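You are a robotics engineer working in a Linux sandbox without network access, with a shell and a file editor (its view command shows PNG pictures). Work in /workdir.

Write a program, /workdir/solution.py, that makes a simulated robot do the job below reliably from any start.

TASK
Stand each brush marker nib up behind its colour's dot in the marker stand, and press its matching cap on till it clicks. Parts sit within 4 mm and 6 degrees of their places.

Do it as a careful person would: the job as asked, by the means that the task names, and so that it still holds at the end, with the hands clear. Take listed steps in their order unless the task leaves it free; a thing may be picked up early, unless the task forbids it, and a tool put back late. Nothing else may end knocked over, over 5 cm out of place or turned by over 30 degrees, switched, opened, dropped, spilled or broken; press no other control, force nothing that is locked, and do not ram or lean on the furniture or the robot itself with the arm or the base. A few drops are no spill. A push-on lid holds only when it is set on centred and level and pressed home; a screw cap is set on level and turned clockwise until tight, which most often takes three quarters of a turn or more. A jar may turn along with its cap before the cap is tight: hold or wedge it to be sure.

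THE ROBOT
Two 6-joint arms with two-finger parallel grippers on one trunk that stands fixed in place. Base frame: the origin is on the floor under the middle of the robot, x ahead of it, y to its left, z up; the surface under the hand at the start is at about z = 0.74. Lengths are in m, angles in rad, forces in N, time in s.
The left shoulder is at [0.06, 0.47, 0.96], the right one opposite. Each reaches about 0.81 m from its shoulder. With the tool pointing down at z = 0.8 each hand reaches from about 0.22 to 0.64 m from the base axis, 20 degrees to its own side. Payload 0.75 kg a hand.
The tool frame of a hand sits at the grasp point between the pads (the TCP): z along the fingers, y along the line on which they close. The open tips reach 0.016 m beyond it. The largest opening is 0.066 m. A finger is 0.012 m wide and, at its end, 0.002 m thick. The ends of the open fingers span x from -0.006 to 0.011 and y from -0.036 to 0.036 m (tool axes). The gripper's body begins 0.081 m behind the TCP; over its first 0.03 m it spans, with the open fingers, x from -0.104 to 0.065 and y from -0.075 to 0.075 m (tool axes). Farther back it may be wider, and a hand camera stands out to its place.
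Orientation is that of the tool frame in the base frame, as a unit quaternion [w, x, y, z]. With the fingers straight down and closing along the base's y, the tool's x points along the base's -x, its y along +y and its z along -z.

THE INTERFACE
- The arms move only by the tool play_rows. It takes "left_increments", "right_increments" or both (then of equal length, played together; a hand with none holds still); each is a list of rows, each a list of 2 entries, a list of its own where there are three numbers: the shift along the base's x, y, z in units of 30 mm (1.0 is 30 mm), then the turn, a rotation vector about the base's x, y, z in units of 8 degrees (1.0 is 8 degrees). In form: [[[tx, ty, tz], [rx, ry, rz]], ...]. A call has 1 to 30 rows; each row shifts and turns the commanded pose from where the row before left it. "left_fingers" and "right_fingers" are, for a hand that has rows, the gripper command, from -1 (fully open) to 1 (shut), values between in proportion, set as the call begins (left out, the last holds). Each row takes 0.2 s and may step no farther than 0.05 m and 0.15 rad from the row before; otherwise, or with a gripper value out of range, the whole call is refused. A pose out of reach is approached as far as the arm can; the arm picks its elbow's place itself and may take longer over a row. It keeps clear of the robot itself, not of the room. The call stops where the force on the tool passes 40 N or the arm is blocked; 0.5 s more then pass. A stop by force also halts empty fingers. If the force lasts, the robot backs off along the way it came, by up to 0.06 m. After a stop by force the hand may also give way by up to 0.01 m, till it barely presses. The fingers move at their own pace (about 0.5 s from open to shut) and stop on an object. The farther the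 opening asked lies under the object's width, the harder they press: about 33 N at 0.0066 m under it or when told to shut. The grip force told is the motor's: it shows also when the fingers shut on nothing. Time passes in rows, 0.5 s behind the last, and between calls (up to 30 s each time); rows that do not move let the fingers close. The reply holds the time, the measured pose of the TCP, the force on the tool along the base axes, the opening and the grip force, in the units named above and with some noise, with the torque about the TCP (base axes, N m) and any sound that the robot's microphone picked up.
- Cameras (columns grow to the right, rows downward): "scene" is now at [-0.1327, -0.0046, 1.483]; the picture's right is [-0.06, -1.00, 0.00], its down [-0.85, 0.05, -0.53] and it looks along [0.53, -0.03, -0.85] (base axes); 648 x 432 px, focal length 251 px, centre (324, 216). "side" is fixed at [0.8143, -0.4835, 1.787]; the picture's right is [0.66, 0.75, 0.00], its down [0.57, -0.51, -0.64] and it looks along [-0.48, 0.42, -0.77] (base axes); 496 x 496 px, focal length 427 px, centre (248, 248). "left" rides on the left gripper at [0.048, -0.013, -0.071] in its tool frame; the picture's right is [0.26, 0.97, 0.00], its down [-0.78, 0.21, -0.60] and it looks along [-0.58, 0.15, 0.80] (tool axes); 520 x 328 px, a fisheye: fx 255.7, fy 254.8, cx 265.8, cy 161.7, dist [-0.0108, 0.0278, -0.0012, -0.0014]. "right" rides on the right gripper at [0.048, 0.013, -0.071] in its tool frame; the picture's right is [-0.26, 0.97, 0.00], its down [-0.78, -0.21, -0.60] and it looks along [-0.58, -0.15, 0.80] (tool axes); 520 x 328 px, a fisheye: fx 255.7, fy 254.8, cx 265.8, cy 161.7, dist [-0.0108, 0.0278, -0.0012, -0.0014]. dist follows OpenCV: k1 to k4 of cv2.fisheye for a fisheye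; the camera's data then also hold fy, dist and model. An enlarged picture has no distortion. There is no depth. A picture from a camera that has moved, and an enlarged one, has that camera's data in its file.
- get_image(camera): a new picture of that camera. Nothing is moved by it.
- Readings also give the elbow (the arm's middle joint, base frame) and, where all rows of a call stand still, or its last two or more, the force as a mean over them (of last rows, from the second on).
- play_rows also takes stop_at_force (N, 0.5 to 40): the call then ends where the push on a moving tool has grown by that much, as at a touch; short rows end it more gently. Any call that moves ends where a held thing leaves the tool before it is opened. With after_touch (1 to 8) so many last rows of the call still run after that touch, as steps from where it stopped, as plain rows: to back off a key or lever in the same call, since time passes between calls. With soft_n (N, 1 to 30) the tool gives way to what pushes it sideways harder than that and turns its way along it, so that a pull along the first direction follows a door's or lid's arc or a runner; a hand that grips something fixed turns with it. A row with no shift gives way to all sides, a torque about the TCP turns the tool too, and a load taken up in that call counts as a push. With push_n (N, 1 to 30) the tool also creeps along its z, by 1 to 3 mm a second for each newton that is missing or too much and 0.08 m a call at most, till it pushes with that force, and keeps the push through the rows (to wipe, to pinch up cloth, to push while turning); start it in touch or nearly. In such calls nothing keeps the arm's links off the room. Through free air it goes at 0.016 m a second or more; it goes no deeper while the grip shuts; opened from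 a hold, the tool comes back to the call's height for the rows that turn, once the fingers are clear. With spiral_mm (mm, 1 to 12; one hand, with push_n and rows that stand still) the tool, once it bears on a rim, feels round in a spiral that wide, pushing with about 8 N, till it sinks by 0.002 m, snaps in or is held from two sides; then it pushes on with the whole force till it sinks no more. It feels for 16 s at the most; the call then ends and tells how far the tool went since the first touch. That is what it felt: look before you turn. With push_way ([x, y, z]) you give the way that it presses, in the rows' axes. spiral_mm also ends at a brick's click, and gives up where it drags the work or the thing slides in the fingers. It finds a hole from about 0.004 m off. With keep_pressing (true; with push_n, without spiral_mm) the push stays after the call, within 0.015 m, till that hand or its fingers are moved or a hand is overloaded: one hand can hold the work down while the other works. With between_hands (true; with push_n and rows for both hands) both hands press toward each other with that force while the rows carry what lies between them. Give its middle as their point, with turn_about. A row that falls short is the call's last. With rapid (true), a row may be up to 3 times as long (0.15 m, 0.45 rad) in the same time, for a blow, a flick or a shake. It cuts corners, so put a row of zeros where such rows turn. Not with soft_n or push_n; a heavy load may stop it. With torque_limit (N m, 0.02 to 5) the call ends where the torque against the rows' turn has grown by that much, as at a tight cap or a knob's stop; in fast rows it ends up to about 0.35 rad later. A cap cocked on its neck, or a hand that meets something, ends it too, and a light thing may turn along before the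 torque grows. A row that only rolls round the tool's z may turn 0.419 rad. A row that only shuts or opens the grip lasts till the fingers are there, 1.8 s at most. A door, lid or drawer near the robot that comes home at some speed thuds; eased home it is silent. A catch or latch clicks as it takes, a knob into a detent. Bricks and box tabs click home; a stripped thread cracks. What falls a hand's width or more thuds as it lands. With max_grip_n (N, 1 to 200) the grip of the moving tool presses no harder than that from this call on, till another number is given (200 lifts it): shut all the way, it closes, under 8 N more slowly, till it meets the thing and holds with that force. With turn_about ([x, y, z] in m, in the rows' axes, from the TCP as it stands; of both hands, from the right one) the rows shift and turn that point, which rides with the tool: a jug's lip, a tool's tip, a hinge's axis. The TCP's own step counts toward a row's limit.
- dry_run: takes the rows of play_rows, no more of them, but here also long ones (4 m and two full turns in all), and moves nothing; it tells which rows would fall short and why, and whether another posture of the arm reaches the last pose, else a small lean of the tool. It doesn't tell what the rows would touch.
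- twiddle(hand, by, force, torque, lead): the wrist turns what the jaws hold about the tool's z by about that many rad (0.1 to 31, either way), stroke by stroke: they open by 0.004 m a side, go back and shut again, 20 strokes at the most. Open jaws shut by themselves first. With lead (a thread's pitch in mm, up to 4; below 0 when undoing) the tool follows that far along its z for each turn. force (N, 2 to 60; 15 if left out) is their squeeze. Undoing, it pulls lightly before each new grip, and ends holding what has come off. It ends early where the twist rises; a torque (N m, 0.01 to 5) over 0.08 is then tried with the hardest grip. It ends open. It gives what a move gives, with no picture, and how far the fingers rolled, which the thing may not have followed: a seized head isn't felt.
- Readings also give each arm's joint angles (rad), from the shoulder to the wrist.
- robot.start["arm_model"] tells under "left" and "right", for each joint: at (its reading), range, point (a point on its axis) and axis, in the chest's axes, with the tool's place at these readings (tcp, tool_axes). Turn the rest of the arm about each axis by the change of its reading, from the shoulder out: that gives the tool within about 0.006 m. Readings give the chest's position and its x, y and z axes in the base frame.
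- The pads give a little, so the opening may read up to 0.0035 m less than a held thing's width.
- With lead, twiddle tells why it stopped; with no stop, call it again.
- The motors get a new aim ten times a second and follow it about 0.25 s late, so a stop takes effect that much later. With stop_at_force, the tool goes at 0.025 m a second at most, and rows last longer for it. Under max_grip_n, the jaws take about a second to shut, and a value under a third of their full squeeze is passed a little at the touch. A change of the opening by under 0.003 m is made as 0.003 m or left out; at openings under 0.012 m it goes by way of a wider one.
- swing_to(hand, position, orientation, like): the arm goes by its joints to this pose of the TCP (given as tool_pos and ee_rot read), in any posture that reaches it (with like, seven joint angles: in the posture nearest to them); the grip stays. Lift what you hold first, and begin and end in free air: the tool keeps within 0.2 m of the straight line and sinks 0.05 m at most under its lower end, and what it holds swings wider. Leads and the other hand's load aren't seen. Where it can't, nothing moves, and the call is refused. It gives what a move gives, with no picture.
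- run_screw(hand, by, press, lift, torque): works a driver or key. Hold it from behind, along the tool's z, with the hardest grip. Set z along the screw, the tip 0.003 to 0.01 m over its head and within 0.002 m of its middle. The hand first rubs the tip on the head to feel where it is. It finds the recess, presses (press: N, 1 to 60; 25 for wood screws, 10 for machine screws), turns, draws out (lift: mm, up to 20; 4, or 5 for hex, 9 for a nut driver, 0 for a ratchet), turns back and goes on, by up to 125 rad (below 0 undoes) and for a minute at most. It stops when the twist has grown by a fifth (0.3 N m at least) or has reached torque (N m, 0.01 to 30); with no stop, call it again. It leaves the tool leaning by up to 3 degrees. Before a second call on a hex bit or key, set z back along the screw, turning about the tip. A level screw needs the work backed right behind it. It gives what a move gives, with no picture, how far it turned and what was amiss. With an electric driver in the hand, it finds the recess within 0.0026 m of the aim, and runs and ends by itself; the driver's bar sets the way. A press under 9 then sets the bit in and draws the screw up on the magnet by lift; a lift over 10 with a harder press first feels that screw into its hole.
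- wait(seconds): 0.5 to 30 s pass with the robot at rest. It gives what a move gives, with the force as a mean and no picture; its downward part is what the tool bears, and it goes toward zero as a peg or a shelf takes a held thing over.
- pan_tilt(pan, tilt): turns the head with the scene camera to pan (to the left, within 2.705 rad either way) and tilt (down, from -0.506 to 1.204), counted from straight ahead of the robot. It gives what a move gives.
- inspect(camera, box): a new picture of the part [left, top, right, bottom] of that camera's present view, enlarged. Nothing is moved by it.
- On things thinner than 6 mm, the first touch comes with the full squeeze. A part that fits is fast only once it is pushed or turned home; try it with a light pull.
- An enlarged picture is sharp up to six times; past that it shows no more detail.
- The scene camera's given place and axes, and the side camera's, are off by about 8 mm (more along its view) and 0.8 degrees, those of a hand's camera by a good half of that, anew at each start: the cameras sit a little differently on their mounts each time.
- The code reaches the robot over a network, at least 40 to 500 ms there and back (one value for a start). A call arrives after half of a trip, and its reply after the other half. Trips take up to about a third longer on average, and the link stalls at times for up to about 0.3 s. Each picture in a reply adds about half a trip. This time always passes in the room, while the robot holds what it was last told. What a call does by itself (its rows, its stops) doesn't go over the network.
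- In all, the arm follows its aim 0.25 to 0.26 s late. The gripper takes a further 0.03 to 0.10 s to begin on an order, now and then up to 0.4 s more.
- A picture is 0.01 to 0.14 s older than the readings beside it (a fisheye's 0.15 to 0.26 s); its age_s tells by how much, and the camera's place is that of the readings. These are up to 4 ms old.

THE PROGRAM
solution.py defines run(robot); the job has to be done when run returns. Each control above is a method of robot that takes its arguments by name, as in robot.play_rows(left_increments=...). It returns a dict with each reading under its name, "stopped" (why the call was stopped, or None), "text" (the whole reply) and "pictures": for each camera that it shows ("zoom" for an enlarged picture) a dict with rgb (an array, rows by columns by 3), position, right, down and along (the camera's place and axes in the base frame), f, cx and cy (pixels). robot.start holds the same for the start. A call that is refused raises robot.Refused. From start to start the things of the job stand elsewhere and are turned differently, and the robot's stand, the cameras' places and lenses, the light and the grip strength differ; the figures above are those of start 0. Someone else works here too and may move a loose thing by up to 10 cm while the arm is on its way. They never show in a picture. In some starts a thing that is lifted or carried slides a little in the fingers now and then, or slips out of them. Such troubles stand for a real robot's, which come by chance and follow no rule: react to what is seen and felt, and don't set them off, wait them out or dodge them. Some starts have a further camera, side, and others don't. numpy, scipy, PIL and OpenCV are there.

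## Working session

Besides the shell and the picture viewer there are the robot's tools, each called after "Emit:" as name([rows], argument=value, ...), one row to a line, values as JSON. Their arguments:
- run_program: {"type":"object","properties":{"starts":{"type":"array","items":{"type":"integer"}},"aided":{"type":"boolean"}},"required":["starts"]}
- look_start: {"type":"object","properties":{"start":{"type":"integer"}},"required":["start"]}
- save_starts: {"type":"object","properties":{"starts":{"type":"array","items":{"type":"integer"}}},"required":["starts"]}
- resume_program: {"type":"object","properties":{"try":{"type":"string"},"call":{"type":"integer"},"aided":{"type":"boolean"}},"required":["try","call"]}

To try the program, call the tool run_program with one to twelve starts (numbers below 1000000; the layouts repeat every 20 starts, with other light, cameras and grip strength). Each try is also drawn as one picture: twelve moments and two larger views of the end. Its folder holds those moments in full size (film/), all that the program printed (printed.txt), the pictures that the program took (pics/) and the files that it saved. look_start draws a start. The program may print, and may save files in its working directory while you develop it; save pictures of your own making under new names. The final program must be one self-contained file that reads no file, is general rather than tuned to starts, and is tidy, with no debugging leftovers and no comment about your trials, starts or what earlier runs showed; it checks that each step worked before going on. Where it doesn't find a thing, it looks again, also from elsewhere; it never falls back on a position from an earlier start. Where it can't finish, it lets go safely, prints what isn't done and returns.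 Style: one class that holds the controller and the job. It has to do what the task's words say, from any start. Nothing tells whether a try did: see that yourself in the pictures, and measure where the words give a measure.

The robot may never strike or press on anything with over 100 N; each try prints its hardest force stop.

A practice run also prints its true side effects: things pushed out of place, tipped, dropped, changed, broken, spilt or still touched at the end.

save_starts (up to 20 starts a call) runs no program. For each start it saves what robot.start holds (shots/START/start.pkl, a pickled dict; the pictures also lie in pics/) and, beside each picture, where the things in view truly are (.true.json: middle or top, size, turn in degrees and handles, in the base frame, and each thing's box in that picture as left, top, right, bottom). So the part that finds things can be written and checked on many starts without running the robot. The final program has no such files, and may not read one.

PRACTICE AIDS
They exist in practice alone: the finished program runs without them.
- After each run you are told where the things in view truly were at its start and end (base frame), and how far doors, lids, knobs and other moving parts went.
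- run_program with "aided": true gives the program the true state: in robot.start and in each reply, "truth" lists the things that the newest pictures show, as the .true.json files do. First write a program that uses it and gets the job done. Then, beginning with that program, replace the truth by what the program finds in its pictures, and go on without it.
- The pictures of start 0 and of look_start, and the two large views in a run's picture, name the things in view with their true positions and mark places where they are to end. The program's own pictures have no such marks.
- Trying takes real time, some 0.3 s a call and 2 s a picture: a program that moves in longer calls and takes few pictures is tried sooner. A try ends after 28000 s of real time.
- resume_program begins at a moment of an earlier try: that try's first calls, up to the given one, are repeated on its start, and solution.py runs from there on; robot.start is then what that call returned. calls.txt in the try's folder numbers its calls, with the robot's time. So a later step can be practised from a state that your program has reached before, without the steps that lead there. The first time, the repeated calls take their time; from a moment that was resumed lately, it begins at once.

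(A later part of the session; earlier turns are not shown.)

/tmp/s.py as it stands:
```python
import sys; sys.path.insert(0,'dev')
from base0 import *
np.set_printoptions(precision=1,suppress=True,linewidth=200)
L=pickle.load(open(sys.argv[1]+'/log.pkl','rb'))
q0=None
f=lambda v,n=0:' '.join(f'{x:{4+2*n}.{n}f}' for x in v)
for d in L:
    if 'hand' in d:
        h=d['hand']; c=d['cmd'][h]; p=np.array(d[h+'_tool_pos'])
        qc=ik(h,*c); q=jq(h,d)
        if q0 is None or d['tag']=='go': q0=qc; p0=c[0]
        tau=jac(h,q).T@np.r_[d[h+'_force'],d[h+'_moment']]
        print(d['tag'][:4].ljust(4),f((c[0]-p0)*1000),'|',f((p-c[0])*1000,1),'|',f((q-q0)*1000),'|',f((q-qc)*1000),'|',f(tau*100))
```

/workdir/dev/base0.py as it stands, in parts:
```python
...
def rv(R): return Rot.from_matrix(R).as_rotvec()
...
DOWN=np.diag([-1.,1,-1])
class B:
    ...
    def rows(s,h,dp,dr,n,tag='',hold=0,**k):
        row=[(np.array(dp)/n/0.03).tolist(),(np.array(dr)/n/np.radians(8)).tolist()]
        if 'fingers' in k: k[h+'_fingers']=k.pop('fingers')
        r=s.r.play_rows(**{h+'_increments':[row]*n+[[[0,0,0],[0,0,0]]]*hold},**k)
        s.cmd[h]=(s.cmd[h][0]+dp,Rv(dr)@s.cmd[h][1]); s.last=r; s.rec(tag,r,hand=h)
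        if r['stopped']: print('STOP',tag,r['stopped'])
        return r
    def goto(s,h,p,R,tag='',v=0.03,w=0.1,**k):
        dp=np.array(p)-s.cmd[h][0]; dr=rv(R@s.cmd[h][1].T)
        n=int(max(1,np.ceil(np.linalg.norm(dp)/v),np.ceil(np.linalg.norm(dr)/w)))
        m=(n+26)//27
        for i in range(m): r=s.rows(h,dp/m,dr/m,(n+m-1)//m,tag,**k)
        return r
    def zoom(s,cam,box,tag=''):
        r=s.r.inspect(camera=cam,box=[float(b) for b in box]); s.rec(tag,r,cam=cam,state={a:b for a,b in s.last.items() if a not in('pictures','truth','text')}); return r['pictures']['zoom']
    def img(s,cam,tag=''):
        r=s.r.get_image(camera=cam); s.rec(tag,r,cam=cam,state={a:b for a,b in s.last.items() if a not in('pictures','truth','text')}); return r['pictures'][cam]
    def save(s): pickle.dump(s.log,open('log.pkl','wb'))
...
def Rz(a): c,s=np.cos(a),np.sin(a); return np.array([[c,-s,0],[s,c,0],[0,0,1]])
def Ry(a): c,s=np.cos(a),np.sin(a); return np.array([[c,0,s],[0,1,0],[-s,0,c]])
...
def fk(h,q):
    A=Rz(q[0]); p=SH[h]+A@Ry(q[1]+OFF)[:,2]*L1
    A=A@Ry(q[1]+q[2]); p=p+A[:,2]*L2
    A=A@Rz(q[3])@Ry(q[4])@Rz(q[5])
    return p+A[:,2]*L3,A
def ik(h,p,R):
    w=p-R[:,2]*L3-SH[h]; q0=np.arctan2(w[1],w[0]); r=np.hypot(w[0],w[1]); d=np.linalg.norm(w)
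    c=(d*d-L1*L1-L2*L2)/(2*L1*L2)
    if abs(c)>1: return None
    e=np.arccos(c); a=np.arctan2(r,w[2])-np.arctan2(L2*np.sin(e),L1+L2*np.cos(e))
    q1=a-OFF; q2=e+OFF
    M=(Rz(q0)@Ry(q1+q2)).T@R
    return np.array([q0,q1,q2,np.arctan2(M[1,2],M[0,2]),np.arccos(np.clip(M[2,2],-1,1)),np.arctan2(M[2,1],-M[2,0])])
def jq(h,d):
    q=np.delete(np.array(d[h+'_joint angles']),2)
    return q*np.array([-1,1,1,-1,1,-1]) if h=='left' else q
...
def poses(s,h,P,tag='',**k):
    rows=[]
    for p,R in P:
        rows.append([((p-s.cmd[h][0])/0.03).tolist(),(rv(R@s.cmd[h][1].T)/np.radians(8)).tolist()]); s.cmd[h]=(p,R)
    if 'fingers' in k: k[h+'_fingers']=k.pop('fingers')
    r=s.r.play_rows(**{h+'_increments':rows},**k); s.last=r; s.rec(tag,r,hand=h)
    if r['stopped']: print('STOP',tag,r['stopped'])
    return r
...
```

```bash
cd /workdir; python3 /tmp/s.py runs/004_start0 | cut -d'|' -f1,2,4; python3 /tmp/s.py runs/004_start4 | cut -d'|' -f1,2,4
```

```text
go      0    0    0 |   -2.3   -0.3   -2.7 |    2    4    3   -0    5    5 
hyst    0    0   -0 |   -3.2    0.7   -3.9 |    0    6    6   14    0   -5 
hyst    0    0   -0 |   -2.1   -3.8    3.9 |   -7  -21   20    7   -3  -10 
hyst    0    0   -0 |   -4.4    2.0   -3.0 |    4    4    4   12    4    2 
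hyst    0    0   -0 |   -2.6   -4.7    3.6 |   -9  -24   25    7   -7  -10 
dit0    1   -2   -4 |   -5.2   -1.7    0.5 |    0  -11   16    9    4   -7 
dit0   -4    3    3 |   -2.4   -1.7   -0.9 |   -2   -7   14    7   -8   -2 
dit0    1    2    0 |   -2.6   -0.8    0.9 |    0   -8   10    5   -2   -4 
dit0    3    3   -4 |   -4.4   -0.8    1.8 |    1  -11   12    9    7   -2 
dit0    3   -4    2 |   -3.6   -1.3    1.4 |   -1  -11   15    9   -1   -6 
dit0   -3    3    0 |   -3.0   -1.5    1.2 |   -3  -10   14    9    0   -4 
dit0   -2   -1   -4 |   -5.1   -0.4    1.3 |    3  -10   13   10    4   -4 
dit0   -3    1    1 |   -2.5   -1.4    2.3 |   -2  -10    9   10    4   -6 
dit1    1   -1    4 |   -4.0   -1.2    1.2 |   -2  -12   14   10    3   -7 
dit1    4    1    1 |   -2.5   -1.7    2.4 |   -4  -11   11   12    3  -11 
dit1    2   -1   -3 |   -4.1   -0.4    2.1 |   -1  -11   10   12    4   -5 
dit1    2    0   -2 |   -2.3   -0.7    1.4 |   -1   -9    9    7   -1   -7 
dit1   -0    3    3 |   -3.3   -1.0    0.6 |   -0   -7    9    7    3   -0 
dit1   -1    1   -1 |   -2.6   -2.4    1.4 |   -4  -10   13    9    1   -9 
dit1    1   -1   -1 |   -3.7   -0.0    0.5 |    1   -7    9   12    3   -5 
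dit1    3   -2    1 |   -3.4   -1.7    0.8 |   -3   -9   11   12    2   -7 
dit2   -3    3    2 |   -2.9   -0.9    0.5 |   -2   -7    8   10    1   -7 
dit2   -2    3   -4 |   -2.2   -0.8    0.9 |   -3   -8   11   12   -2  -10 
dit2   -1   -3   -0 |   -2.4   -0.1    1.9 |   -1   -7    6   10    4   -5 
dit2    2   -2   -4 |   -2.5   -1.0    3.1 |   -3  -14    9   10    2   -9 
dit2   -1   -2   -3 |   -3.4   -0.4    0.3 |   -1   -6   10   12    2   -6 
dit2    1   -2    1 |   -2.8   -1.9    2.3 |   -3  -11   12   10    2   -8 
dit2   -2    4   -1 |   -3.5   -1.6    0.6 |   -4   -9   12   12    1   -7 
dit2   -3    1    3 |   -2.9   -1.2    1.9 |   -2  -10   11   10    2   -8 
go      0    0    0 |   -2.5    7.0   -2.4 |    9  -10   23    3   -3    5 
hyst    0    0   -0 |    0.2    3.4   -9.1 |    5   18    4    3   -5    3 
hyst    0    0   -0 |   -5.9    1.0   -1.3 |   -7  -14   27    5  -12   -5 
hyst    0    0   -0 |    0.4    4.9   -9.0 |    5   16    6    9   -3    2 
hyst    0    0   -0 |   -5.2    1.4   -1.7 |   -5  -10   23    3  -10   -5 
dit0   -0    4   -0 |   -0.9    1.2   -4.2 |   -1    3    9    5   -8    3 
dit0   -1    1    4 |   -1.9    4.5   -5.8 |    2    4   15    5   -4   -1 
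dit0    4   -0    2 |   -1.3    2.0   -5.5 |   -2    5   12    5   -9   -2 
dit0   -0    0    2 |   -2.3    3.0   -6.2 |    1    6   13    3   -6   -3 
dit0   -1    2    2 |   -3.0    3.2   -6.6 |    0    3   19    5  -11    0 
dit0    3   -3    2 |   -2.9    3.9   -5.1 |    0   -0   17    3   -5   -4 
dit0    3    4   -4 |   -3.0    2.0   -5.8 |   -2    4   15    3   -9    0 
dit0    3    4    4 |   -2.6    2.7   -5.1 |    1    2   14    3   -6    3 
dit1   -3    4    3 |   -2.8    2.2   -3.8 |   -2    1   13    5   -2   -2 
dit1    3   -0   -2 |   -1.6    3.2   -4.6 |    1    4   12    7   -6   -1 
dit1    2    3   -2 |   -1.8    2.5   -4.8 |    0    5   10    3   -2   -3 
dit1    0   -0    3 |   -2.0    2.3   -4.8 |   -0    3   13    3   -8    2 
dit1   -4    2    1 |   -1.6    1.8   -4.4 |    1    2   13    2   -8    1 
dit1   -4    2   -4 |   -2.7    4.2   -3.9 |    1   -1   15    3   -2   -1 
dit1    2    0    3 |   -0.9    2.4   -4.3 |    2    2   11    3   -8   -0 
dit1   -3    3   -3 |   -0.6    2.3   -4.4 |    1    5    9    5   -5    1 
dit2   -1   -1    4 |   -1.9    3.4   -4.8 |    2    3   14    3   -7    5 
dit2    0   -2   -2 |   -0.5    2.1   -4.6 |    2    4   13    3  -14    2 
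dit2    3   -2   -3 |   -2.1    3.9   -5.6 |    2    3   16    5   -7   -1 
dit2   -2    1    0 |   -0.6    2.9   -4.7 |    4    5    9    3   -7    3 
dit2    2    0   -2 |   -0.3    2.0   -5.2 |    2    7    9    2  -10    4 
dit2   -1    3    1 |   -0.1    2.6   -5.0 |    3    7    7    2   -5    6 
dit2    4   -1    0 |   -0.6    2.0   -4.1 |    1    4    8    0   -6   -1 
dit2    1    3   -3 |   -1.6    2.2   -4.8 |    3    6    7    0   -2    4 
go      0    0    0 |   -2.7   -3.1   -0.7 |   -5   -3    8    9    9   -9 
hyst    0    0   -0 |   -4.5   -0.5   -1.1 |   -2   -5   11   16    4   -9 
hyst    0    0   -0 |   -3.0   -4.6    4.9 |   -9  -26   25    9   -5  -14 
hyst    0    0   -0 |   -4.2   -0.2   -1.7 |   -2   -1    9   16    4   -9 
hyst    0    0   -0 |   -3.6   -5.8    4.6 |   -9  -29   32    7  -10  -12 
dit0    1   -2   -4 |   -4.8   -2.8    1.2 |   -4  -14   21   10    1   -9 
dit0   -4    3    3 |   -4.2   -1.8    0.2 |   -0  -12   21    7   -8   -5 
dit0    1    2    0 |   -4.5   -3.3    2.4 |   -4  -17   18    9    5   -9 
dit0    3    3   -4 |   -3.5   -2.4    3.7 |   -2  -18   17    9    1   -8 
dit0    3   -4    2 |   -3.7   -2.1    3.2 |   -3  -18   17    9    0   -5 
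dit0   -3    3    0 |   -3.8   -2.0    2.6 |   -3  -17   17   14   -2  -11 
dit0   -2   -1   -4 |   -2.4   -3.0    2.7 |   -6  -17   18   10   -3  -13 
dit0   -3    1    1 |   -3.6   -4.4    2.0 |   -8  -14   16   10    5  -15 
dit1    1   -1    4 |   -3.3   -2.6    3.5 |   -4  -17   15    9    1  -11 
dit1    4    1    1 |   -2.9   -1.9    4.1 |   -4  -17   13   12    3   -9 
dit1    2   -1   -3 |   -4.3   -2.0    3.6 |   -3  -18   17   10    2   -3 
dit1    2    0   -2 |   -2.4   -2.2    0.9 |   -7  -11   14   12   -3   -8 
dit1   -0    3    3 |   -3.0   -2.1    1.6 |   -3  -14   16   10   -2   -8 
dit1   -1    1   -1 |   -3.1   -2.4    3.5 |   -4  -15   13   10    6   -9 
dit1    1   -1   -1 |   -3.5   -2.5    0.9 |   -5  -14   20   10   -5  -10 
dit1    3   -2    1 |   -3.8   -2.6    1.9 |   -3  -16   18   12   -1  -10 
dit2   -3    3    2 |   -2.4   -1.7    3.0 |   -5  -12    8   12    7  -11 
dit2   -2    3   -4 |   -3.9   -1.1    1.6 |   -1  -13   16   12   -0   -8 
dit2   -1   -3   -0 |   -3.9   -2.7    1.3 |   -5  -13   18   12   -0  -12 
dit2    2   -2   -4 |   -3.0   -1.9    3.4 |   -5  -15   11   12    6   -9 
dit2   -1   -2   -3 |   -3.4   -1.8    2.6 |   -5  -13   14   12    2  -10 
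dit2    1   -2    1 |   -4.0   -1.9    3.9 |   -3  -18   15   12    5   -8 
dit2   -2    4   -1 |   -4.5   -2.2    3.0 |   -4  -16   14   12    7   -9 
dit2   -3    1    3 |   -3.0   -0.6    4.7 |   -2  -18   13   12   -0   -9 
go      0    0    0 |   -4.3    5.2   -1.9 |    2  -10   23    3   -2    3 
hyst    0   -0   -0 |   -0.4    3.7   -6.7 |    3    9    9    7   -5    2 
hyst    0   -0   -0 |   -6.9    1.7   -1.1 |   -7  -17   32    3  -14  -10 
hyst    0   -0   -0 |   -1.0    2.3   -8.7 |   -2   14    8   10   -7   -9 
hyst    0   -0   -0 |   -6.3    2.2   -1.6 |   -5  -14   29    3  -10   -9 
dit0   -0    4   -0 |   -4.3    4.3   -5.1 |   -1   -0   21    7   -2   -6 
dit0   -1    1    4 |   -2.6    2.7   -4.7 |   -1    1   16    7   -8   -5 
dit0    4   -0    2 |   -3.2    3.9   -4.5 |   -2   -4   22    9  -11   -7 
dit0   -0    0    2 |   -3.0    3.2   -5.7 |   -1    3   18    5   -9   -6 
dit0   -1    2    2 |   -4.1    2.4   -4.8 |   -3   -2   21    3   -9   -1 
dit0    3   -3    2 |   -2.7    1.7   -3.1 |   -2   -2   15    3   -9   -7 
dit0    3    4   -4 |   -4.0    1.8   -5.0 |   -5    0   17    5   -9   -3 
dit0    3    4    4 |   -3.8    3.4   -4.7 |   -1   -3   21    3   -8   -2 
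dit1   -3    4    3 |   -3.7    3.2   -4.0 |   -2   -3   18    7   -4   -4 
dit1    3   -0   -2 |   -2.9    4.3   -5.0 |   -1   -0   21    7   -8   -2 
dit1    2    3   -2 |   -2.9    3.1   -3.7 |    0   -0   12    5    1   -5 
dit1    0   -0    3 |   -3.9    2.7   -3.9 |   -2   -1   16    3   -3   -2 
dit1   -4    2    1 |   -3.2    3.4   -4.9 |   -3   -0   17    7   -6   -3 
dit1   -4    2   -4 |   -3.4    4.6   -4.3 |   -1   -3   22    7   -9   -1 
dit1    2    0    3 |   -3.1    2.1   -3.7 |   -3   -5   21    9  -14   -3 
dit1   -3    3   -3 |   -3.4    3.4   -3.3 |   -1   -4   17    7   -3   -1 
dit2   -1   -1    4 |   -2.7    4.2   -5.8 |    2   -0   23    5  -16   -2 
dit2    0   -2   -2 |   -2.3    3.4   -5.5 |    0   -0   20    7  -12   -2 
dit2    3   -2   -3 |   -4.0    3.2   -3.9 |   -1   -2   18    3   -4   -3 
dit2   -2    1    0 |   -1.6    2.6   -5.1 |    1    3   14    5  -11   -3 
dit2    2    0   -2 |   -1.6    2.3   -5.3 |    0    4   12    3   -8   -2 
dit2   -1    3    1 |   -3.0    2.1   -4.6 |   -1    1   16    3   -8    1 
dit2    4   -1    0 |   -1.6    1.9   -5.1 |   -1    6    8    3   -4   -1 
dit2    1    3   -3 |   -1.5    2.6   -3.8 |    1   -1   14    5  -11    1 
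```

```bash
cd /workdir; cat dev/base0.py > solution.py; cat >> solution.py <<'E'
def run(robot):
    b=B(robot); rng=np.random.default_rng(0)
    for h,p in (('right',[0.42,-0.2,0.88]),):
        b.goto(h,p,DOWN,'go'); q=ik(h,*b.cmd[h])
        D=np.array([6,18,-14,5,6,5])*1e-3
        A=np.linspace(2.4,0.0,28)*(-1)**np.arange(28)
        b.poses(h,[fk(h,q+a*D) for a in list(A)+[0]],'dit')
        for i in range(5): b.rows(h,np.zeros(3),np.zeros(3),1,'zero',hold=4)
        for ax in (0,2):
          for sg in (1,-1,-1,1):
            for i in range(6):
                d=np.zeros(3); d[ax]=sg*0.00025
                b.rows(h,d,np.zeros(3),1,'step',hold=4)
    b.save()
E
cat > /tmp/s2.py <<'E'
import sys; sys.path.insert(0,'dev')
from base0 import *
L=pickle.load(open(sys.argv[1]+'/log.pkl','rb'))
q0=None
f=lambda v,n=0:' '.join(f'{x:{4+n}.{n}f}' for x in v)
for d in L:
    if 'hand' in d:
        h=d['hand']; c=d['cmd'][h]; p=np.array(d[h+'_tool_pos'])
        qc=ik(h,*c); q=jq(h,d)
        if q0 is None or d['tag']=='go': q0=qc; p0=c[0]
        print(d['tag'][:4].ljust(4),f((c[0]-p0)*1000,2),'|',f((p-p0)*1000,1),'|',f((q-q0)*1000),'|',f(d.get(h+'_mean force',[]),1),'|',f(d[h+'_moment'],2))
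E
```

```text
(no output)
```

Emit:
run_program(starts=[4], aided=true)

```text
start 4: the program ran to its end; ended at 101 s after 55 calls; force stops 0; side effects: none; picture: runs/005_start4/film.png
truly, at the start (base frame, m): marker stand middle [0.462, 0.001, 0.77], turned -89.0 degrees; yellow brush marker middle [0.539, 0.274, 0.754], turned 111.0 degrees; orange brush marker middle [0.496, -0.277, 0.754], turned 69.0 degrees; red brush marker middle [0.43, 0.272, 0.754], turned 112.0 degrees; pink brush marker middle [0.384, -0.279, 0.754], turned 71.0 degrees; purple brush marker middle [0.555, -0.268, 0.754], turned 66.0 degrees; blue brush marker middle [0.38, 0.279, 0.754], turned 117.0 degrees; teal brush marker middle [0.444, -0.27, 0.754], turned 66.0 degrees; green brush marker middle [0.488, 0.281, 0.754], turned 115.0 degrees; yellow marker cap middle [0.322, -0.224, 0.756], turned 21.0 degrees; orange marker cap middle [0.303, 0.2, 0.756], turned 119.0 degrees; red marker cap middle [0.317, -0.357, 0.756], turned 148.0 degrees; pink marker cap middle [0.312, 0.292, 0.765], turned 91.0 degrees; purple marker cap middle [0.292, 0.362, 0.756], turned -89.0 degrees; blue marker cap middle [0.322, -0.296, 0.765], turned 91.0 degrees; teal marker cap middle [0.313, 0.24, 0.765], turned 91.0 degrees
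truly, at the end (base frame, m): marker stand middle [0.462, 0.001, 0.77], turned -89.0 degrees; yellow brush marker middle [0.539, 0.274, 0.754], turned 111.0 degrees; orange brush marker middle [0.496, -0.277, 0.754], turned 69.0 degrees; red brush marker middle [0.43, 0.272, 0.754], turned 112.0 degrees; pink brush marker middle [0.384, -0.279, 0.754], turned 71.0 degrees; purple brush marker middle [0.555, -0.268, 0.754], turned 66.0 degrees; blue brush marker middle [0.38, 0.279, 0.754], turned 117.0 degrees; teal brush marker middle [0.444, -0.27, 0.754], turned 66.0 degrees; green brush marker middle [0.488, 0.281, 0.754], turned 115.0 degrees; yellow marker cap middle [0.322, -0.224, 0.756], turned 21.0 degrees; orange marker cap middle [0.303, 0.2, 0.756], turned 119.0 degrees; red marker cap middle [0.317, -0.357, 0.756], turned 148.0 degrees; pink marker cap middle [0.312, 0.292, 0.765], turned 91.0 degrees; purple marker cap middle [0.292, 0.362, 0.756], turned -89.0 degrees; blue marker cap middle [0.322, -0.296, 0.765], turned 91.0 degrees; teal marker cap middle [0.313, 0.24, 0.765], turned 91.0 degrees
```

```bash
cd /workdir; python3 /tmp/s2.py runs/005_start4
```

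```text
go     0.00   0.00   0.00 |  -2.7  -3.1  -0.7 |   -5   -3    8    9    9   -9 |  |  -0.07   0.02  -0.01
dit    0.00   0.00  -0.00 |  -3.4  -2.4   0.5 |   -5  -12   18   12   -3   -7 |  |   0.02   0.00  -0.06
zero   0.00   0.00  -0.00 |  -3.3  -2.3   0.7 |   -5  -12   18   12   -3   -7 |  -0.1  -0.1  -0.9 |   0.01  -0.02  -0.03
zero   0.00   0.00  -0.00 |  -3.2  -2.3   0.8 |   -5  -12   16   12   -3   -7 |   0.1  -0.2  -0.6 |   0.04  -0.06  -0.03
zero   0.00   0.00  -0.00 |  -3.2  -2.3   1.0 |   -5  -14   16   12   -3   -7 |   0.1  -0.1  -0.6 |   0.03  -0.03  -0.01
zero   0.00   0.00  -0.00 |  -3.2  -2.3   1.2 |   -5  -14   16   12   -3   -7 |   0.1   0.2  -0.7 |   0.05   0.01   0.00
zero   0.00   0.00  -0.00 |  -3.2  -2.3   1.4 |   -5  -14   16   12   -3   -7 |  -0.0   0.1  -0.7 |   0.01  -0.03  -0.01
step   0.25   0.00  -0.00 |  -3.1  -2.2   1.5 |   -5  -14   16   12   -3   -7 |   0.1  -0.1  -0.7 |   0.07   0.01  -0.03
step   0.50   0.00  -0.00 |  -3.1  -2.2   1.6 |   -5  -14   16   12   -3   -7 |   0.4   0.2  -0.7 |   0.05  -0.02  -0.03
step   0.75   0.00  -0.00 |  -3.0  -2.2   1.7 |   -5  -14   16   12   -3   -7 |   0.3   0.3  -0.5 |   0.05  -0.02   0.03
step   1.00   0.00  -0.00 |  -3.0  -2.3   1.9 |   -5  -14   16   12   -2   -7 |  -0.6  -0.3  -0.8 |   0.04  -0.03  -0.01
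step   1.25   0.00  -0.00 |  -2.8  -2.2   2.1 |   -5  -14   15   12   -2   -7 |  -0.8  -0.5  -0.4 |   0.07  -0.05  -0.03
step   1.50   0.00  -0.00 |  -2.8  -2.2   2.2 |   -5  -14   15   12   -2   -7 |  -0.6  -0.6  -0.6 |   0.01  -0.04  -0.04
step   1.25   0.00  -0.00 |  -2.6  -2.2   2.3 |   -5  -14   15   12   -2   -7 |  -0.9  -0.3  -0.4 |   0.00  -0.03  -0.05
step   1.00   0.00  -0.00 |  -2.5  -2.2   2.3 |   -5  -14   15   12   -2   -7 |   0.3   0.3  -0.1 |  -0.03   0.02  -0.06
step   0.75   0.00  -0.00 |  -2.5  -2.2   2.4 |   -5  -14   15   12   -2   -7 |  -0.9  -0.4  -0.4 |   0.02  -0.05  -0.08
step   0.50   0.00  -0.00 |  -2.1  -2.2   2.3 |   -5  -14   15   12   -2   -7 |   1.1   0.8  -0.5 |   0.03  -0.02  -0.03
step   0.25   0.00  -0.00 |  -2.2  -2.2   2.3 |   -5  -14   15   12   -2   -7 |   1.1   0.8  -0.5 |   0.04  -0.04  -0.02
step   0.00   0.00  -0.00 |  -2.2  -2.3   2.4 |   -5  -15   15   12   -2   -7 |   0.9   0.8  -0.3 |   0.02  -0.03   0.00
step  -0.25   0.00  -0.00 |  -2.2  -2.3   2.4 |   -5  -15   15   12   -2   -7 |   0.3   0.4  -0.1 |   0.01  -0.01  -0.02
step  -0.50   0.00  -0.00 |  -2.3  -2.3   2.5 |   -5  -15   15   12   -2   -7 |   0.7   0.1  -0.0 |   0.00   0.02  -0.01
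step  -0.75   0.00  -0.00 |  -2.3  -2.3   2.4 |   -5  -15   15   12   -2   -7 |   1.4   1.1  -0.1 |  -0.03   0.03  -0.01
step  -1.00   0.00  -0.00 |  -2.4  -2.3   2.4 |   -5  -15   16   12   -2   -7 |   1.8   1.1   0.0 |  -0.02   0.05   0.03
step  -1.25   0.00  -0.00 |  -2.5  -2.4   2.2 |   -5  -15   16   12   -3   -7 |   2.7   2.2   0.2 |  -0.04   0.03   0.01
step  -1.50   0.00  -0.00 |  -2.8  -2.6   2.3 |   -5  -15   18   12   -3   -7 |   2.9   1.8  -0.3 |   0.01  -0.01   0.03
step  -1.25   0.00  -0.00 |  -3.0  -2.6   2.3 |   -5  -15   18   12   -3   -7 |   1.5   0.8  -0.4 |  -0.02  -0.04   0.01
step  -1.00   0.00  -0.00 |  -3.0  -2.6   2.4 |   -5  -17   18   12   -3   -7 |   1.2   1.1  -0.2 |   0.01  -0.02  -0.05
step  -0.75   0.00  -0.00 |  -3.1  -2.6   2.4 |   -5  -17   18   12   -3   -7 |   0.5   0.3  -0.1 |   0.02   0.03   0.01
step  -0.50   0.00  -0.00 |  -3.1  -2.6   2.4 |   -5  -17   18   10   -3   -7 |   0.6   0.3  -0.0 |  -0.01   0.03   0.01
step  -0.25   0.00  -0.00 |  -3.0  -2.5   2.6 |   -5  -17   18   10   -3   -7 |  -1.8  -1.5  -0.6 |   0.02  -0.01   0.00
step   0.00   0.00  -0.00 |  -2.8  -2.4   2.7 |   -5  -17   16   10   -3   -7 |  -2.0  -1.5  -0.4 |   0.03  -0.05  -0.03
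step   0.00   0.00   0.25 |  -2.8  -2.3   2.8 |   -5  -17   16   10   -3   -7 |  -0.3  -0.3  -0.7 |   0.00   0.02   0.00
step   0.00   0.00   0.50 |  -2.8  -2.3   2.8 |   -5  -17   16   10   -3   -7 |   0.1   0.0  -0.1 |   0.02   0.00   0.01
step   0.00   0.00   0.75 |  -2.8  -2.1   2.9 |   -5  -17   16   10   -3   -7 |   0.0   0.1  -0.5 |   0.03  -0.01   0.02
step   0.00   0.00   1.00 |  -3.1  -2.3   3.0 |   -5  -17   16   10    0   -7 |  -0.3  -0.3  -0.6 |   0.06  -0.02   0.00
step   0.00   0.00   1.25 |  -3.0  -2.3   3.1 |   -5  -17   16   10    0   -7 |  -0.2  -0.2  -0.5 |   0.04  -0.05  -0.01
step   0.00   0.00   1.50 |  -3.0  -2.2   3.2 |   -5  -17   16   10    0   -7 |  -0.1  -0.2  -0.5 |   0.00  -0.03  -0.01
step   0.00   0.00   1.25 |  -2.9  -2.2   3.3 |   -5  -17   16   10    0   -7 |  -0.1  -0.1  -0.3 |   0.02  -0.04  -0.04
step   0.00   0.00   1.00 |  -2.9  -2.2   3.4 |   -5  -17   16   10    0   -7 |  -0.3   0.2  -0.3 |   0.03   0.00   0.00
step   0.00   0.00   0.75 |  -2.9  -2.2   3.4 |   -5  -17   16   10    0   -7 |   0.4   0.3   0.1 |  -0.01   0.01   0.01
step   0.00   0.00   0.50 |  -3.1  -2.5   3.3 |   -5  -17   16   10    0   -7 |   0.5   0.1  -0.3 |   0.00  -0.01  -0.01
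step   0.00   0.00   0.25 |  -3.1  -2.5   3.3 |   -5  -17   16   10    0   -7 |   0.3   0.0  -0.0 |  -0.01   0.00  -0.03
step   0.00   0.00  -0.00 |  -3.1  -2.5   3.3 |   -5  -17   16   10    0   -7 |   0.4   0.0  -0.2 |   0.01   0.01   0.00
step   0.00   0.00  -0.25 |  -3.0  -2.4   3.3 |   -5  -17   16   10   -2   -7 |   0.7   0.4   0.0 |  -0.05   0.03  -0.04
step   0.00   0.00  -0.50 |  -3.0  -2.4   3.3 |   -5  -17   16   10   -2   -7 |   0.3   0.2   0.5 |  -0.04  -0.01  -0.02
step   0.00   0.00  -0.75 |  -3.0  -2.4   3.2 |   -5  -17   16   10   -2   -7 |   0.5   0.4   0.2 |  -0.07   0.03   0.01
step   0.00   0.00  -1.00 |  -3.1  -2.4   3.2 |   -5  -17   16   10   -2   -7 |   0.7   0.3   0.3 |  -0.04   0.04  -0.01
step   0.00   0.00  -1.25 |  -2.7  -2.1   3.2 |   -5  -17   16   10   -3   -7 |  -0.3  -0.4   0.4 |  -0.03   0.07   0.04
step   0.00   0.00  -1.50 |  -2.7  -2.1   3.1 |   -5  -17   16   10   -3   -7 |  -0.4  -0.1   0.2 |  -0.04   0.03  -0.01
step   0.00   0.00  -1.25 |  -2.7  -2.1   3.1 |   -5  -17   16   10   -3   -7 |  -0.2   0.2   0.6 |  -0.02   0.03   0.00
step   0.00   0.00  -1.00 |  -2.6  -2.1   3.1 |   -5  -17   16   10   -3   -7 |  -0.4  -0.5  -0.1 |   0.07  -0.02   0.01
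step   0.00   0.00  -0.75 |  -2.6  -2.1   3.1 |   -5  -17   16   10   -3   -7 |  -0.3   0.1  -0.1 |   0.01  -0.01   0.00
step   0.00   0.00  -0.50 |  -2.7  -2.2   3.0 |   -5  -17   16   10   -3   -7 |   0.3   0.5   0.0 |   0.00   0.02  -0.01
step   0.00   0.00  -0.25 |  -2.7  -2.2   3.0 |   -5  -17   16   10   -3   -7 |   0.2   0.4   0.1 |   0.01   0.02   0.02
step   0.00   0.00  -0.00 |  -2.7  -2.3   3.0 |   -5  -17   16   10   -3   -7 |   0.3   0.3   0.2 |  -0.01  -0.05  -0.04
```

```bash
cd /workdir; cat > dev/u.py <<'E'
import sys; sys.path.insert(0,'/workdir/dev')
from base0 import *
import cv2, json, glob
from PIL import Image
from scipy.optimize import least_squares
np.set_printoptions(precision=4,suppress=True,linewidth=200)
def load(f):
    d=json.load(open(f[:-4]+'.json')); d={k:(np.array(v) if isinstance(v,list) else v) for k,v in d.items()}
    d['rgb']=np.array(Image.open(f).convert('RGB')); return d
def camR(d): return np.c_[d['right'],d['down'],d['along']]
def proj(d,P):
    c=(np.asarray(P)-d['position'])@camR(d); return c[...,:2]/c[...,2:]*d['f']+[d['cx'],d['cy']]
def sv(a,f='/tmp/a.png'): Image.fromarray(np.clip(a,0,255).astype(np.uint8)).save(f)
E
cat > /tmp/g.py <<'E'
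import sys; sys.path.insert(0,'dev')
from u import *
d=load('runs/002_start0/pics/003_zoom.png')
src=np.float32([[57,145.5],[562.5,117.5],[585.5,230],[52.5,261]]); k=5
dst=np.float32([[0,0],[310,0],[310,90],[0,90]])*k+50
H=cv2.getPerspectiveTransform(src,dst)
w=cv2.warpPerspective(d['rgb'],H,(310*k+100,90*k+100),flags=cv2.INTER_CUBIC)
d=load('runs/002_start0/pics/004_zoom.png')
X,Y=np.meshgrid(np.arange(0.56,0.28,-0.00025),np.arange(0.36,0.36-1650*.00025+1e-9,-0.00025),indexing='ij')
uv=proj(d,np.stack([X,Y,X*0+0.754],-1)).astype(np.float32)
w2=cv2.remap(d['rgb'],uv[...,0],uv[...,1],cv2.INTER_CUBIC)
sv(np.vstack([w,w2[:800,:1650]]))
hsv=cv2.cvtColor(w,cv2.COLOR_RGB2HSV)
m=np.zeros(w.shape[:2],np.uint8); m[335:455,85:1560]=hsv[335:455,85:1560,1]>60; m[150:280,85:1560]=hsv[150:280,85:1560,2]<100
n,l,st,c=cv2.connectedComponentsWithStats(m)
for i in range(1,n):
    if st[i,4]>500: print((c[i]-50)/k-[155,45],st[i,2:4]/k,2*np.sqrt(st[i,4]/np.pi)/k)
E
python3 /tmp/g.py
```

```text
[-126.0025  -10.9454] [15.4 15. ] 15.362541521900265
[-89.9829 -10.8512] [15.8 15.2] 15.397311558505507
[-53.9991 -10.8351] [15.4 15.4] 15.389040103942165
[-18.0696 -10.8195] [15.4 15.4] 15.342637551302477
[ 53.7297 -10.7525] [15.4 15.4] 15.272769381991003
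[ 89.5625 -10.7334] [15.8 15.4] 15.332675876698772
[ 17.8376 -10.7461] [15.6 15.2] 15.352592762181029
[125.3135 -10.7046] [15.6 15.2] 15.309406761688996
[-89.7848  23.6745] [21. 21.] 20.929532554997145
[-126.0419   23.7196] [20.8 21. ] 21.00240719246367
[-53.7545  23.762 ] [21.  20.8] 20.73271979993438
[-17.7413  23.7626] [19.8 20.4] 19.966891752285186
[18.1129 23.8017] [20.2 20.8] 20.34589985191847
[54.1309 23.8282] [20.8 21. ] 20.672448350277964
[90.0418 23.8504] [20.6 21.2] 20.67491184886864
[126.0413  23.9101] [20.  20.2] 20.090219901261573
```

View /tmp/a.png

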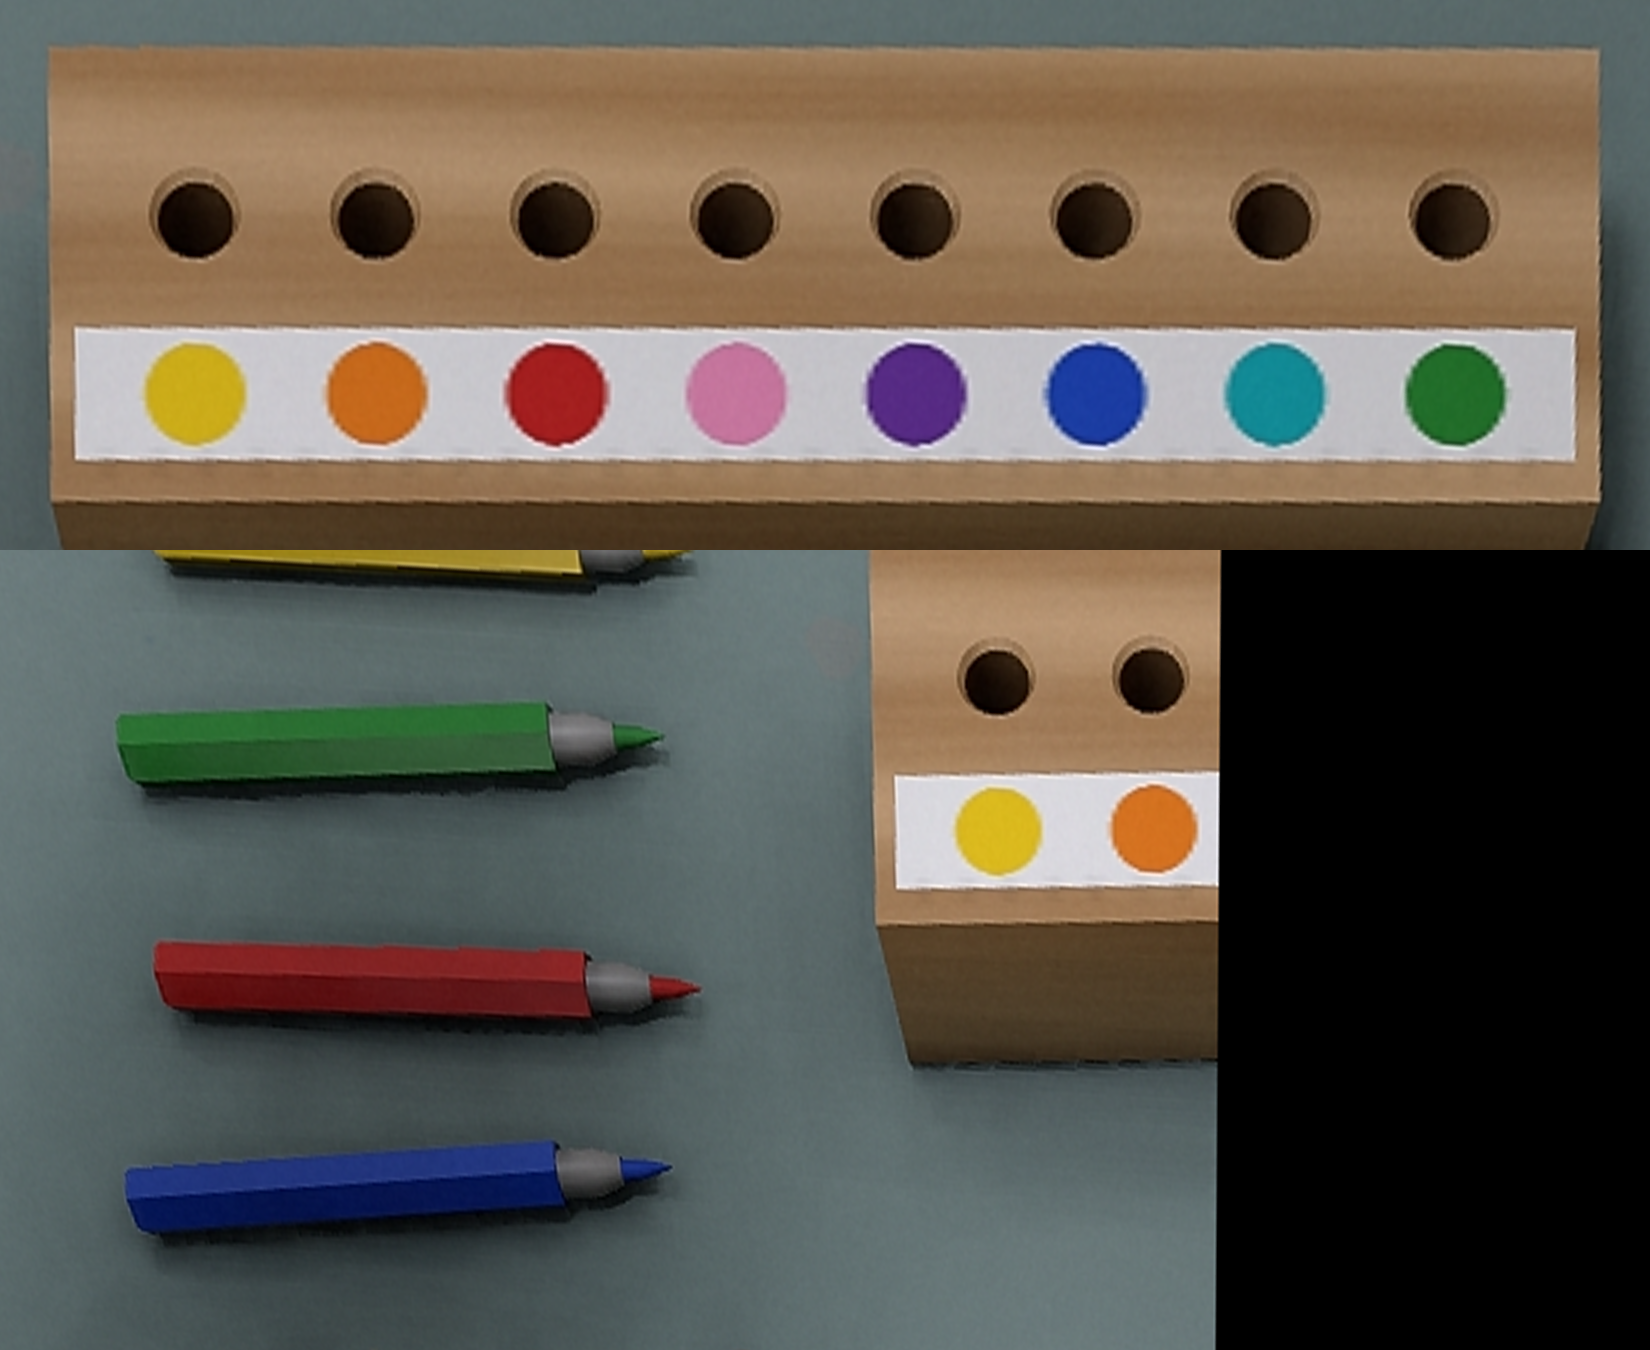

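```bash
cd /workdir; cat >> dev/base0.py <<'E'
def gojoint(s,h,q,tag='',**k):
    q0=ik(h,*s.cmd[h]); P=[fk(h,q0+(q-q0)*t) for t in np.linspace(0,1,21)]
    n=max(max(np.linalg.norm(a[0]-b[0])/0.035,np.linalg.norm(rv(a[1]@b[1].T))/0.12) for a,b in zip(P,P[1:]))*20
    n=int(n)+1; P=[fk(h,q0+(q-q0)*t) for t in np.linspace(0,1,n+1)[1:]]+[fk(h,q)]*3
    for i in range(0,len(P),30): r=s.poses(h,P[i:i+30],tag,**k)
    return r
B.gojoint=gojoint
CAMP={'left':np.array([0.048,-0.013,-0.071]),'right':np.array([0.048,0.013,-0.071])}
def orth(M): U,_,V=np.linalg.svd(M); return U@V
CAMR={'left':orth(np.array([[0.26,0.97,0],[-0.78,0.21,-0.6],[-0.58,0.15,0.8]]).T),'right':orth(np.array([[-0.26,0.97,0],[-0.78,-0.21,-0.6],[-0.58,-0.15,0.8]]).T)}
def fish(c):
    r=np.hypot(c[...,0],c[...,1]); t=np.arctan2(r,c[...,2]); td=t*(1-0.0108*t**2+0.0278*t**4-0.0012*t**6-0.0014*t**8)
    return c[...,:2]*(td/r)[...,None]*[255.7,254.8]+[265.8,161.7]
E
cat dev/base0.py > solution.py; cat >> solution.py <<'E'
def run(robot):
    b=B(robot); rng=np.random.default_rng(1)
    st=[t for t in robot.start['truth'] if t['name']=='marker stand'][0]; c=np.array(st['centre'])+[0,0,0.022]
    Rs=Rz(np.radians(st['yaw'])); corners=c+np.array([[x,y,0] for x in(-.16,.16) for y in(-.05,.05)])@Rs.T
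    park={h:ik(h,np.array([0.3,0.5*sg,1.0]),DOWN) for h,sg in(('left',1),('right',-1))}
    for h in park: b.gojoint(h,park[h],'park')
    sc=robot.start['pictures']['scene']
    def szoom(p,tag,w=54):
        v=(p-sc['position'])@np.c_[sc['right'],sc['down'],sc['along']]; u=v[:2]/v[2]*sc['f']+[324,216]
        b.zoom('scene',[u[0]-w,u[1]-w/1.5,u[0]+w,u[1]+w/1.5],tag)
    b.img('scene','scene')
    szoom(c,'stand',64)
    for sg in(1,-1): szoom(c+[-0.03,sg*0.28,-0.04],'side',70)
    for h in park:
        n=0
        while n<30:
            p=np.array([rng.uniform(0.25,c[0]+0.03),rng.uniform(-0.3,0.3),rng.uniform(0.88,1.0)])
            R=Rz(rng.uniform(-np.pi,np.pi))@Ry(rng.uniform(np.radians(115),np.pi))@Rz(rng.uniform(-np.pi,np.pi))
            q=ik(h,p,R)
            if q is None or not(0.4<q[4]<2.1 and abs(q[3])<1.8 and abs(q[5])<2.9 and q[2]>0.6 and q[1]<1.15): continue
            box=p+np.array([[x,y,z] for x in(-.11,.065) for y in(-.075,.075) for z in(-.08,-.14)])@R.T
            if box[:,2].min()<0.86 or box[:,0].max()>c[0]+0.1: continue
            cc=(corners-p-R@CAMP[h])@(R@CAMR[h])
            if cc[:,2].min()<0.05: continue
            uv=fish(cc); m=fish(cc.mean(0))
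            if not(130<m[0]<400 and 20<m[1]<130): continue
            q0=ik(h,*b.cmd[h]); ok=True
            for t in np.linspace(0,1,15):
                pp,RR=fk(h,q0+(q-q0)*t); box=pp+np.array([[0,0,0.016]]+[[x,y,z] for x in(-.11,.065) for y in(-.075,.075) for z in(-.08,-.14)])@RR.T
                if box[:,2].min()<0.83 or box[:,0].max()>c[0]+0.11: ok=False
            if not ok or np.abs(q-q0).max()>2.2: continue
            n+=1
            b.gojoint(h,q,'go')
            lo=np.clip(uv.min(0),0,[500,300]); hi=np.clip(uv.max(0),lo+20,[520,328])
            b.zoom(h,[*lo,*hi],'cal')
            if n<=8: szoom(p-R[:,2]*0.07,'grip',64)
        b.gojoint(h,ik(h,b.cmd[h][0]+[0,0,0.0],b.cmd[h][1])+[0,-0.3,0,0,0,0],'up')
        b.gojoint(h,park[h],'park')
    b.save()
E
```

```text
(no output)
```

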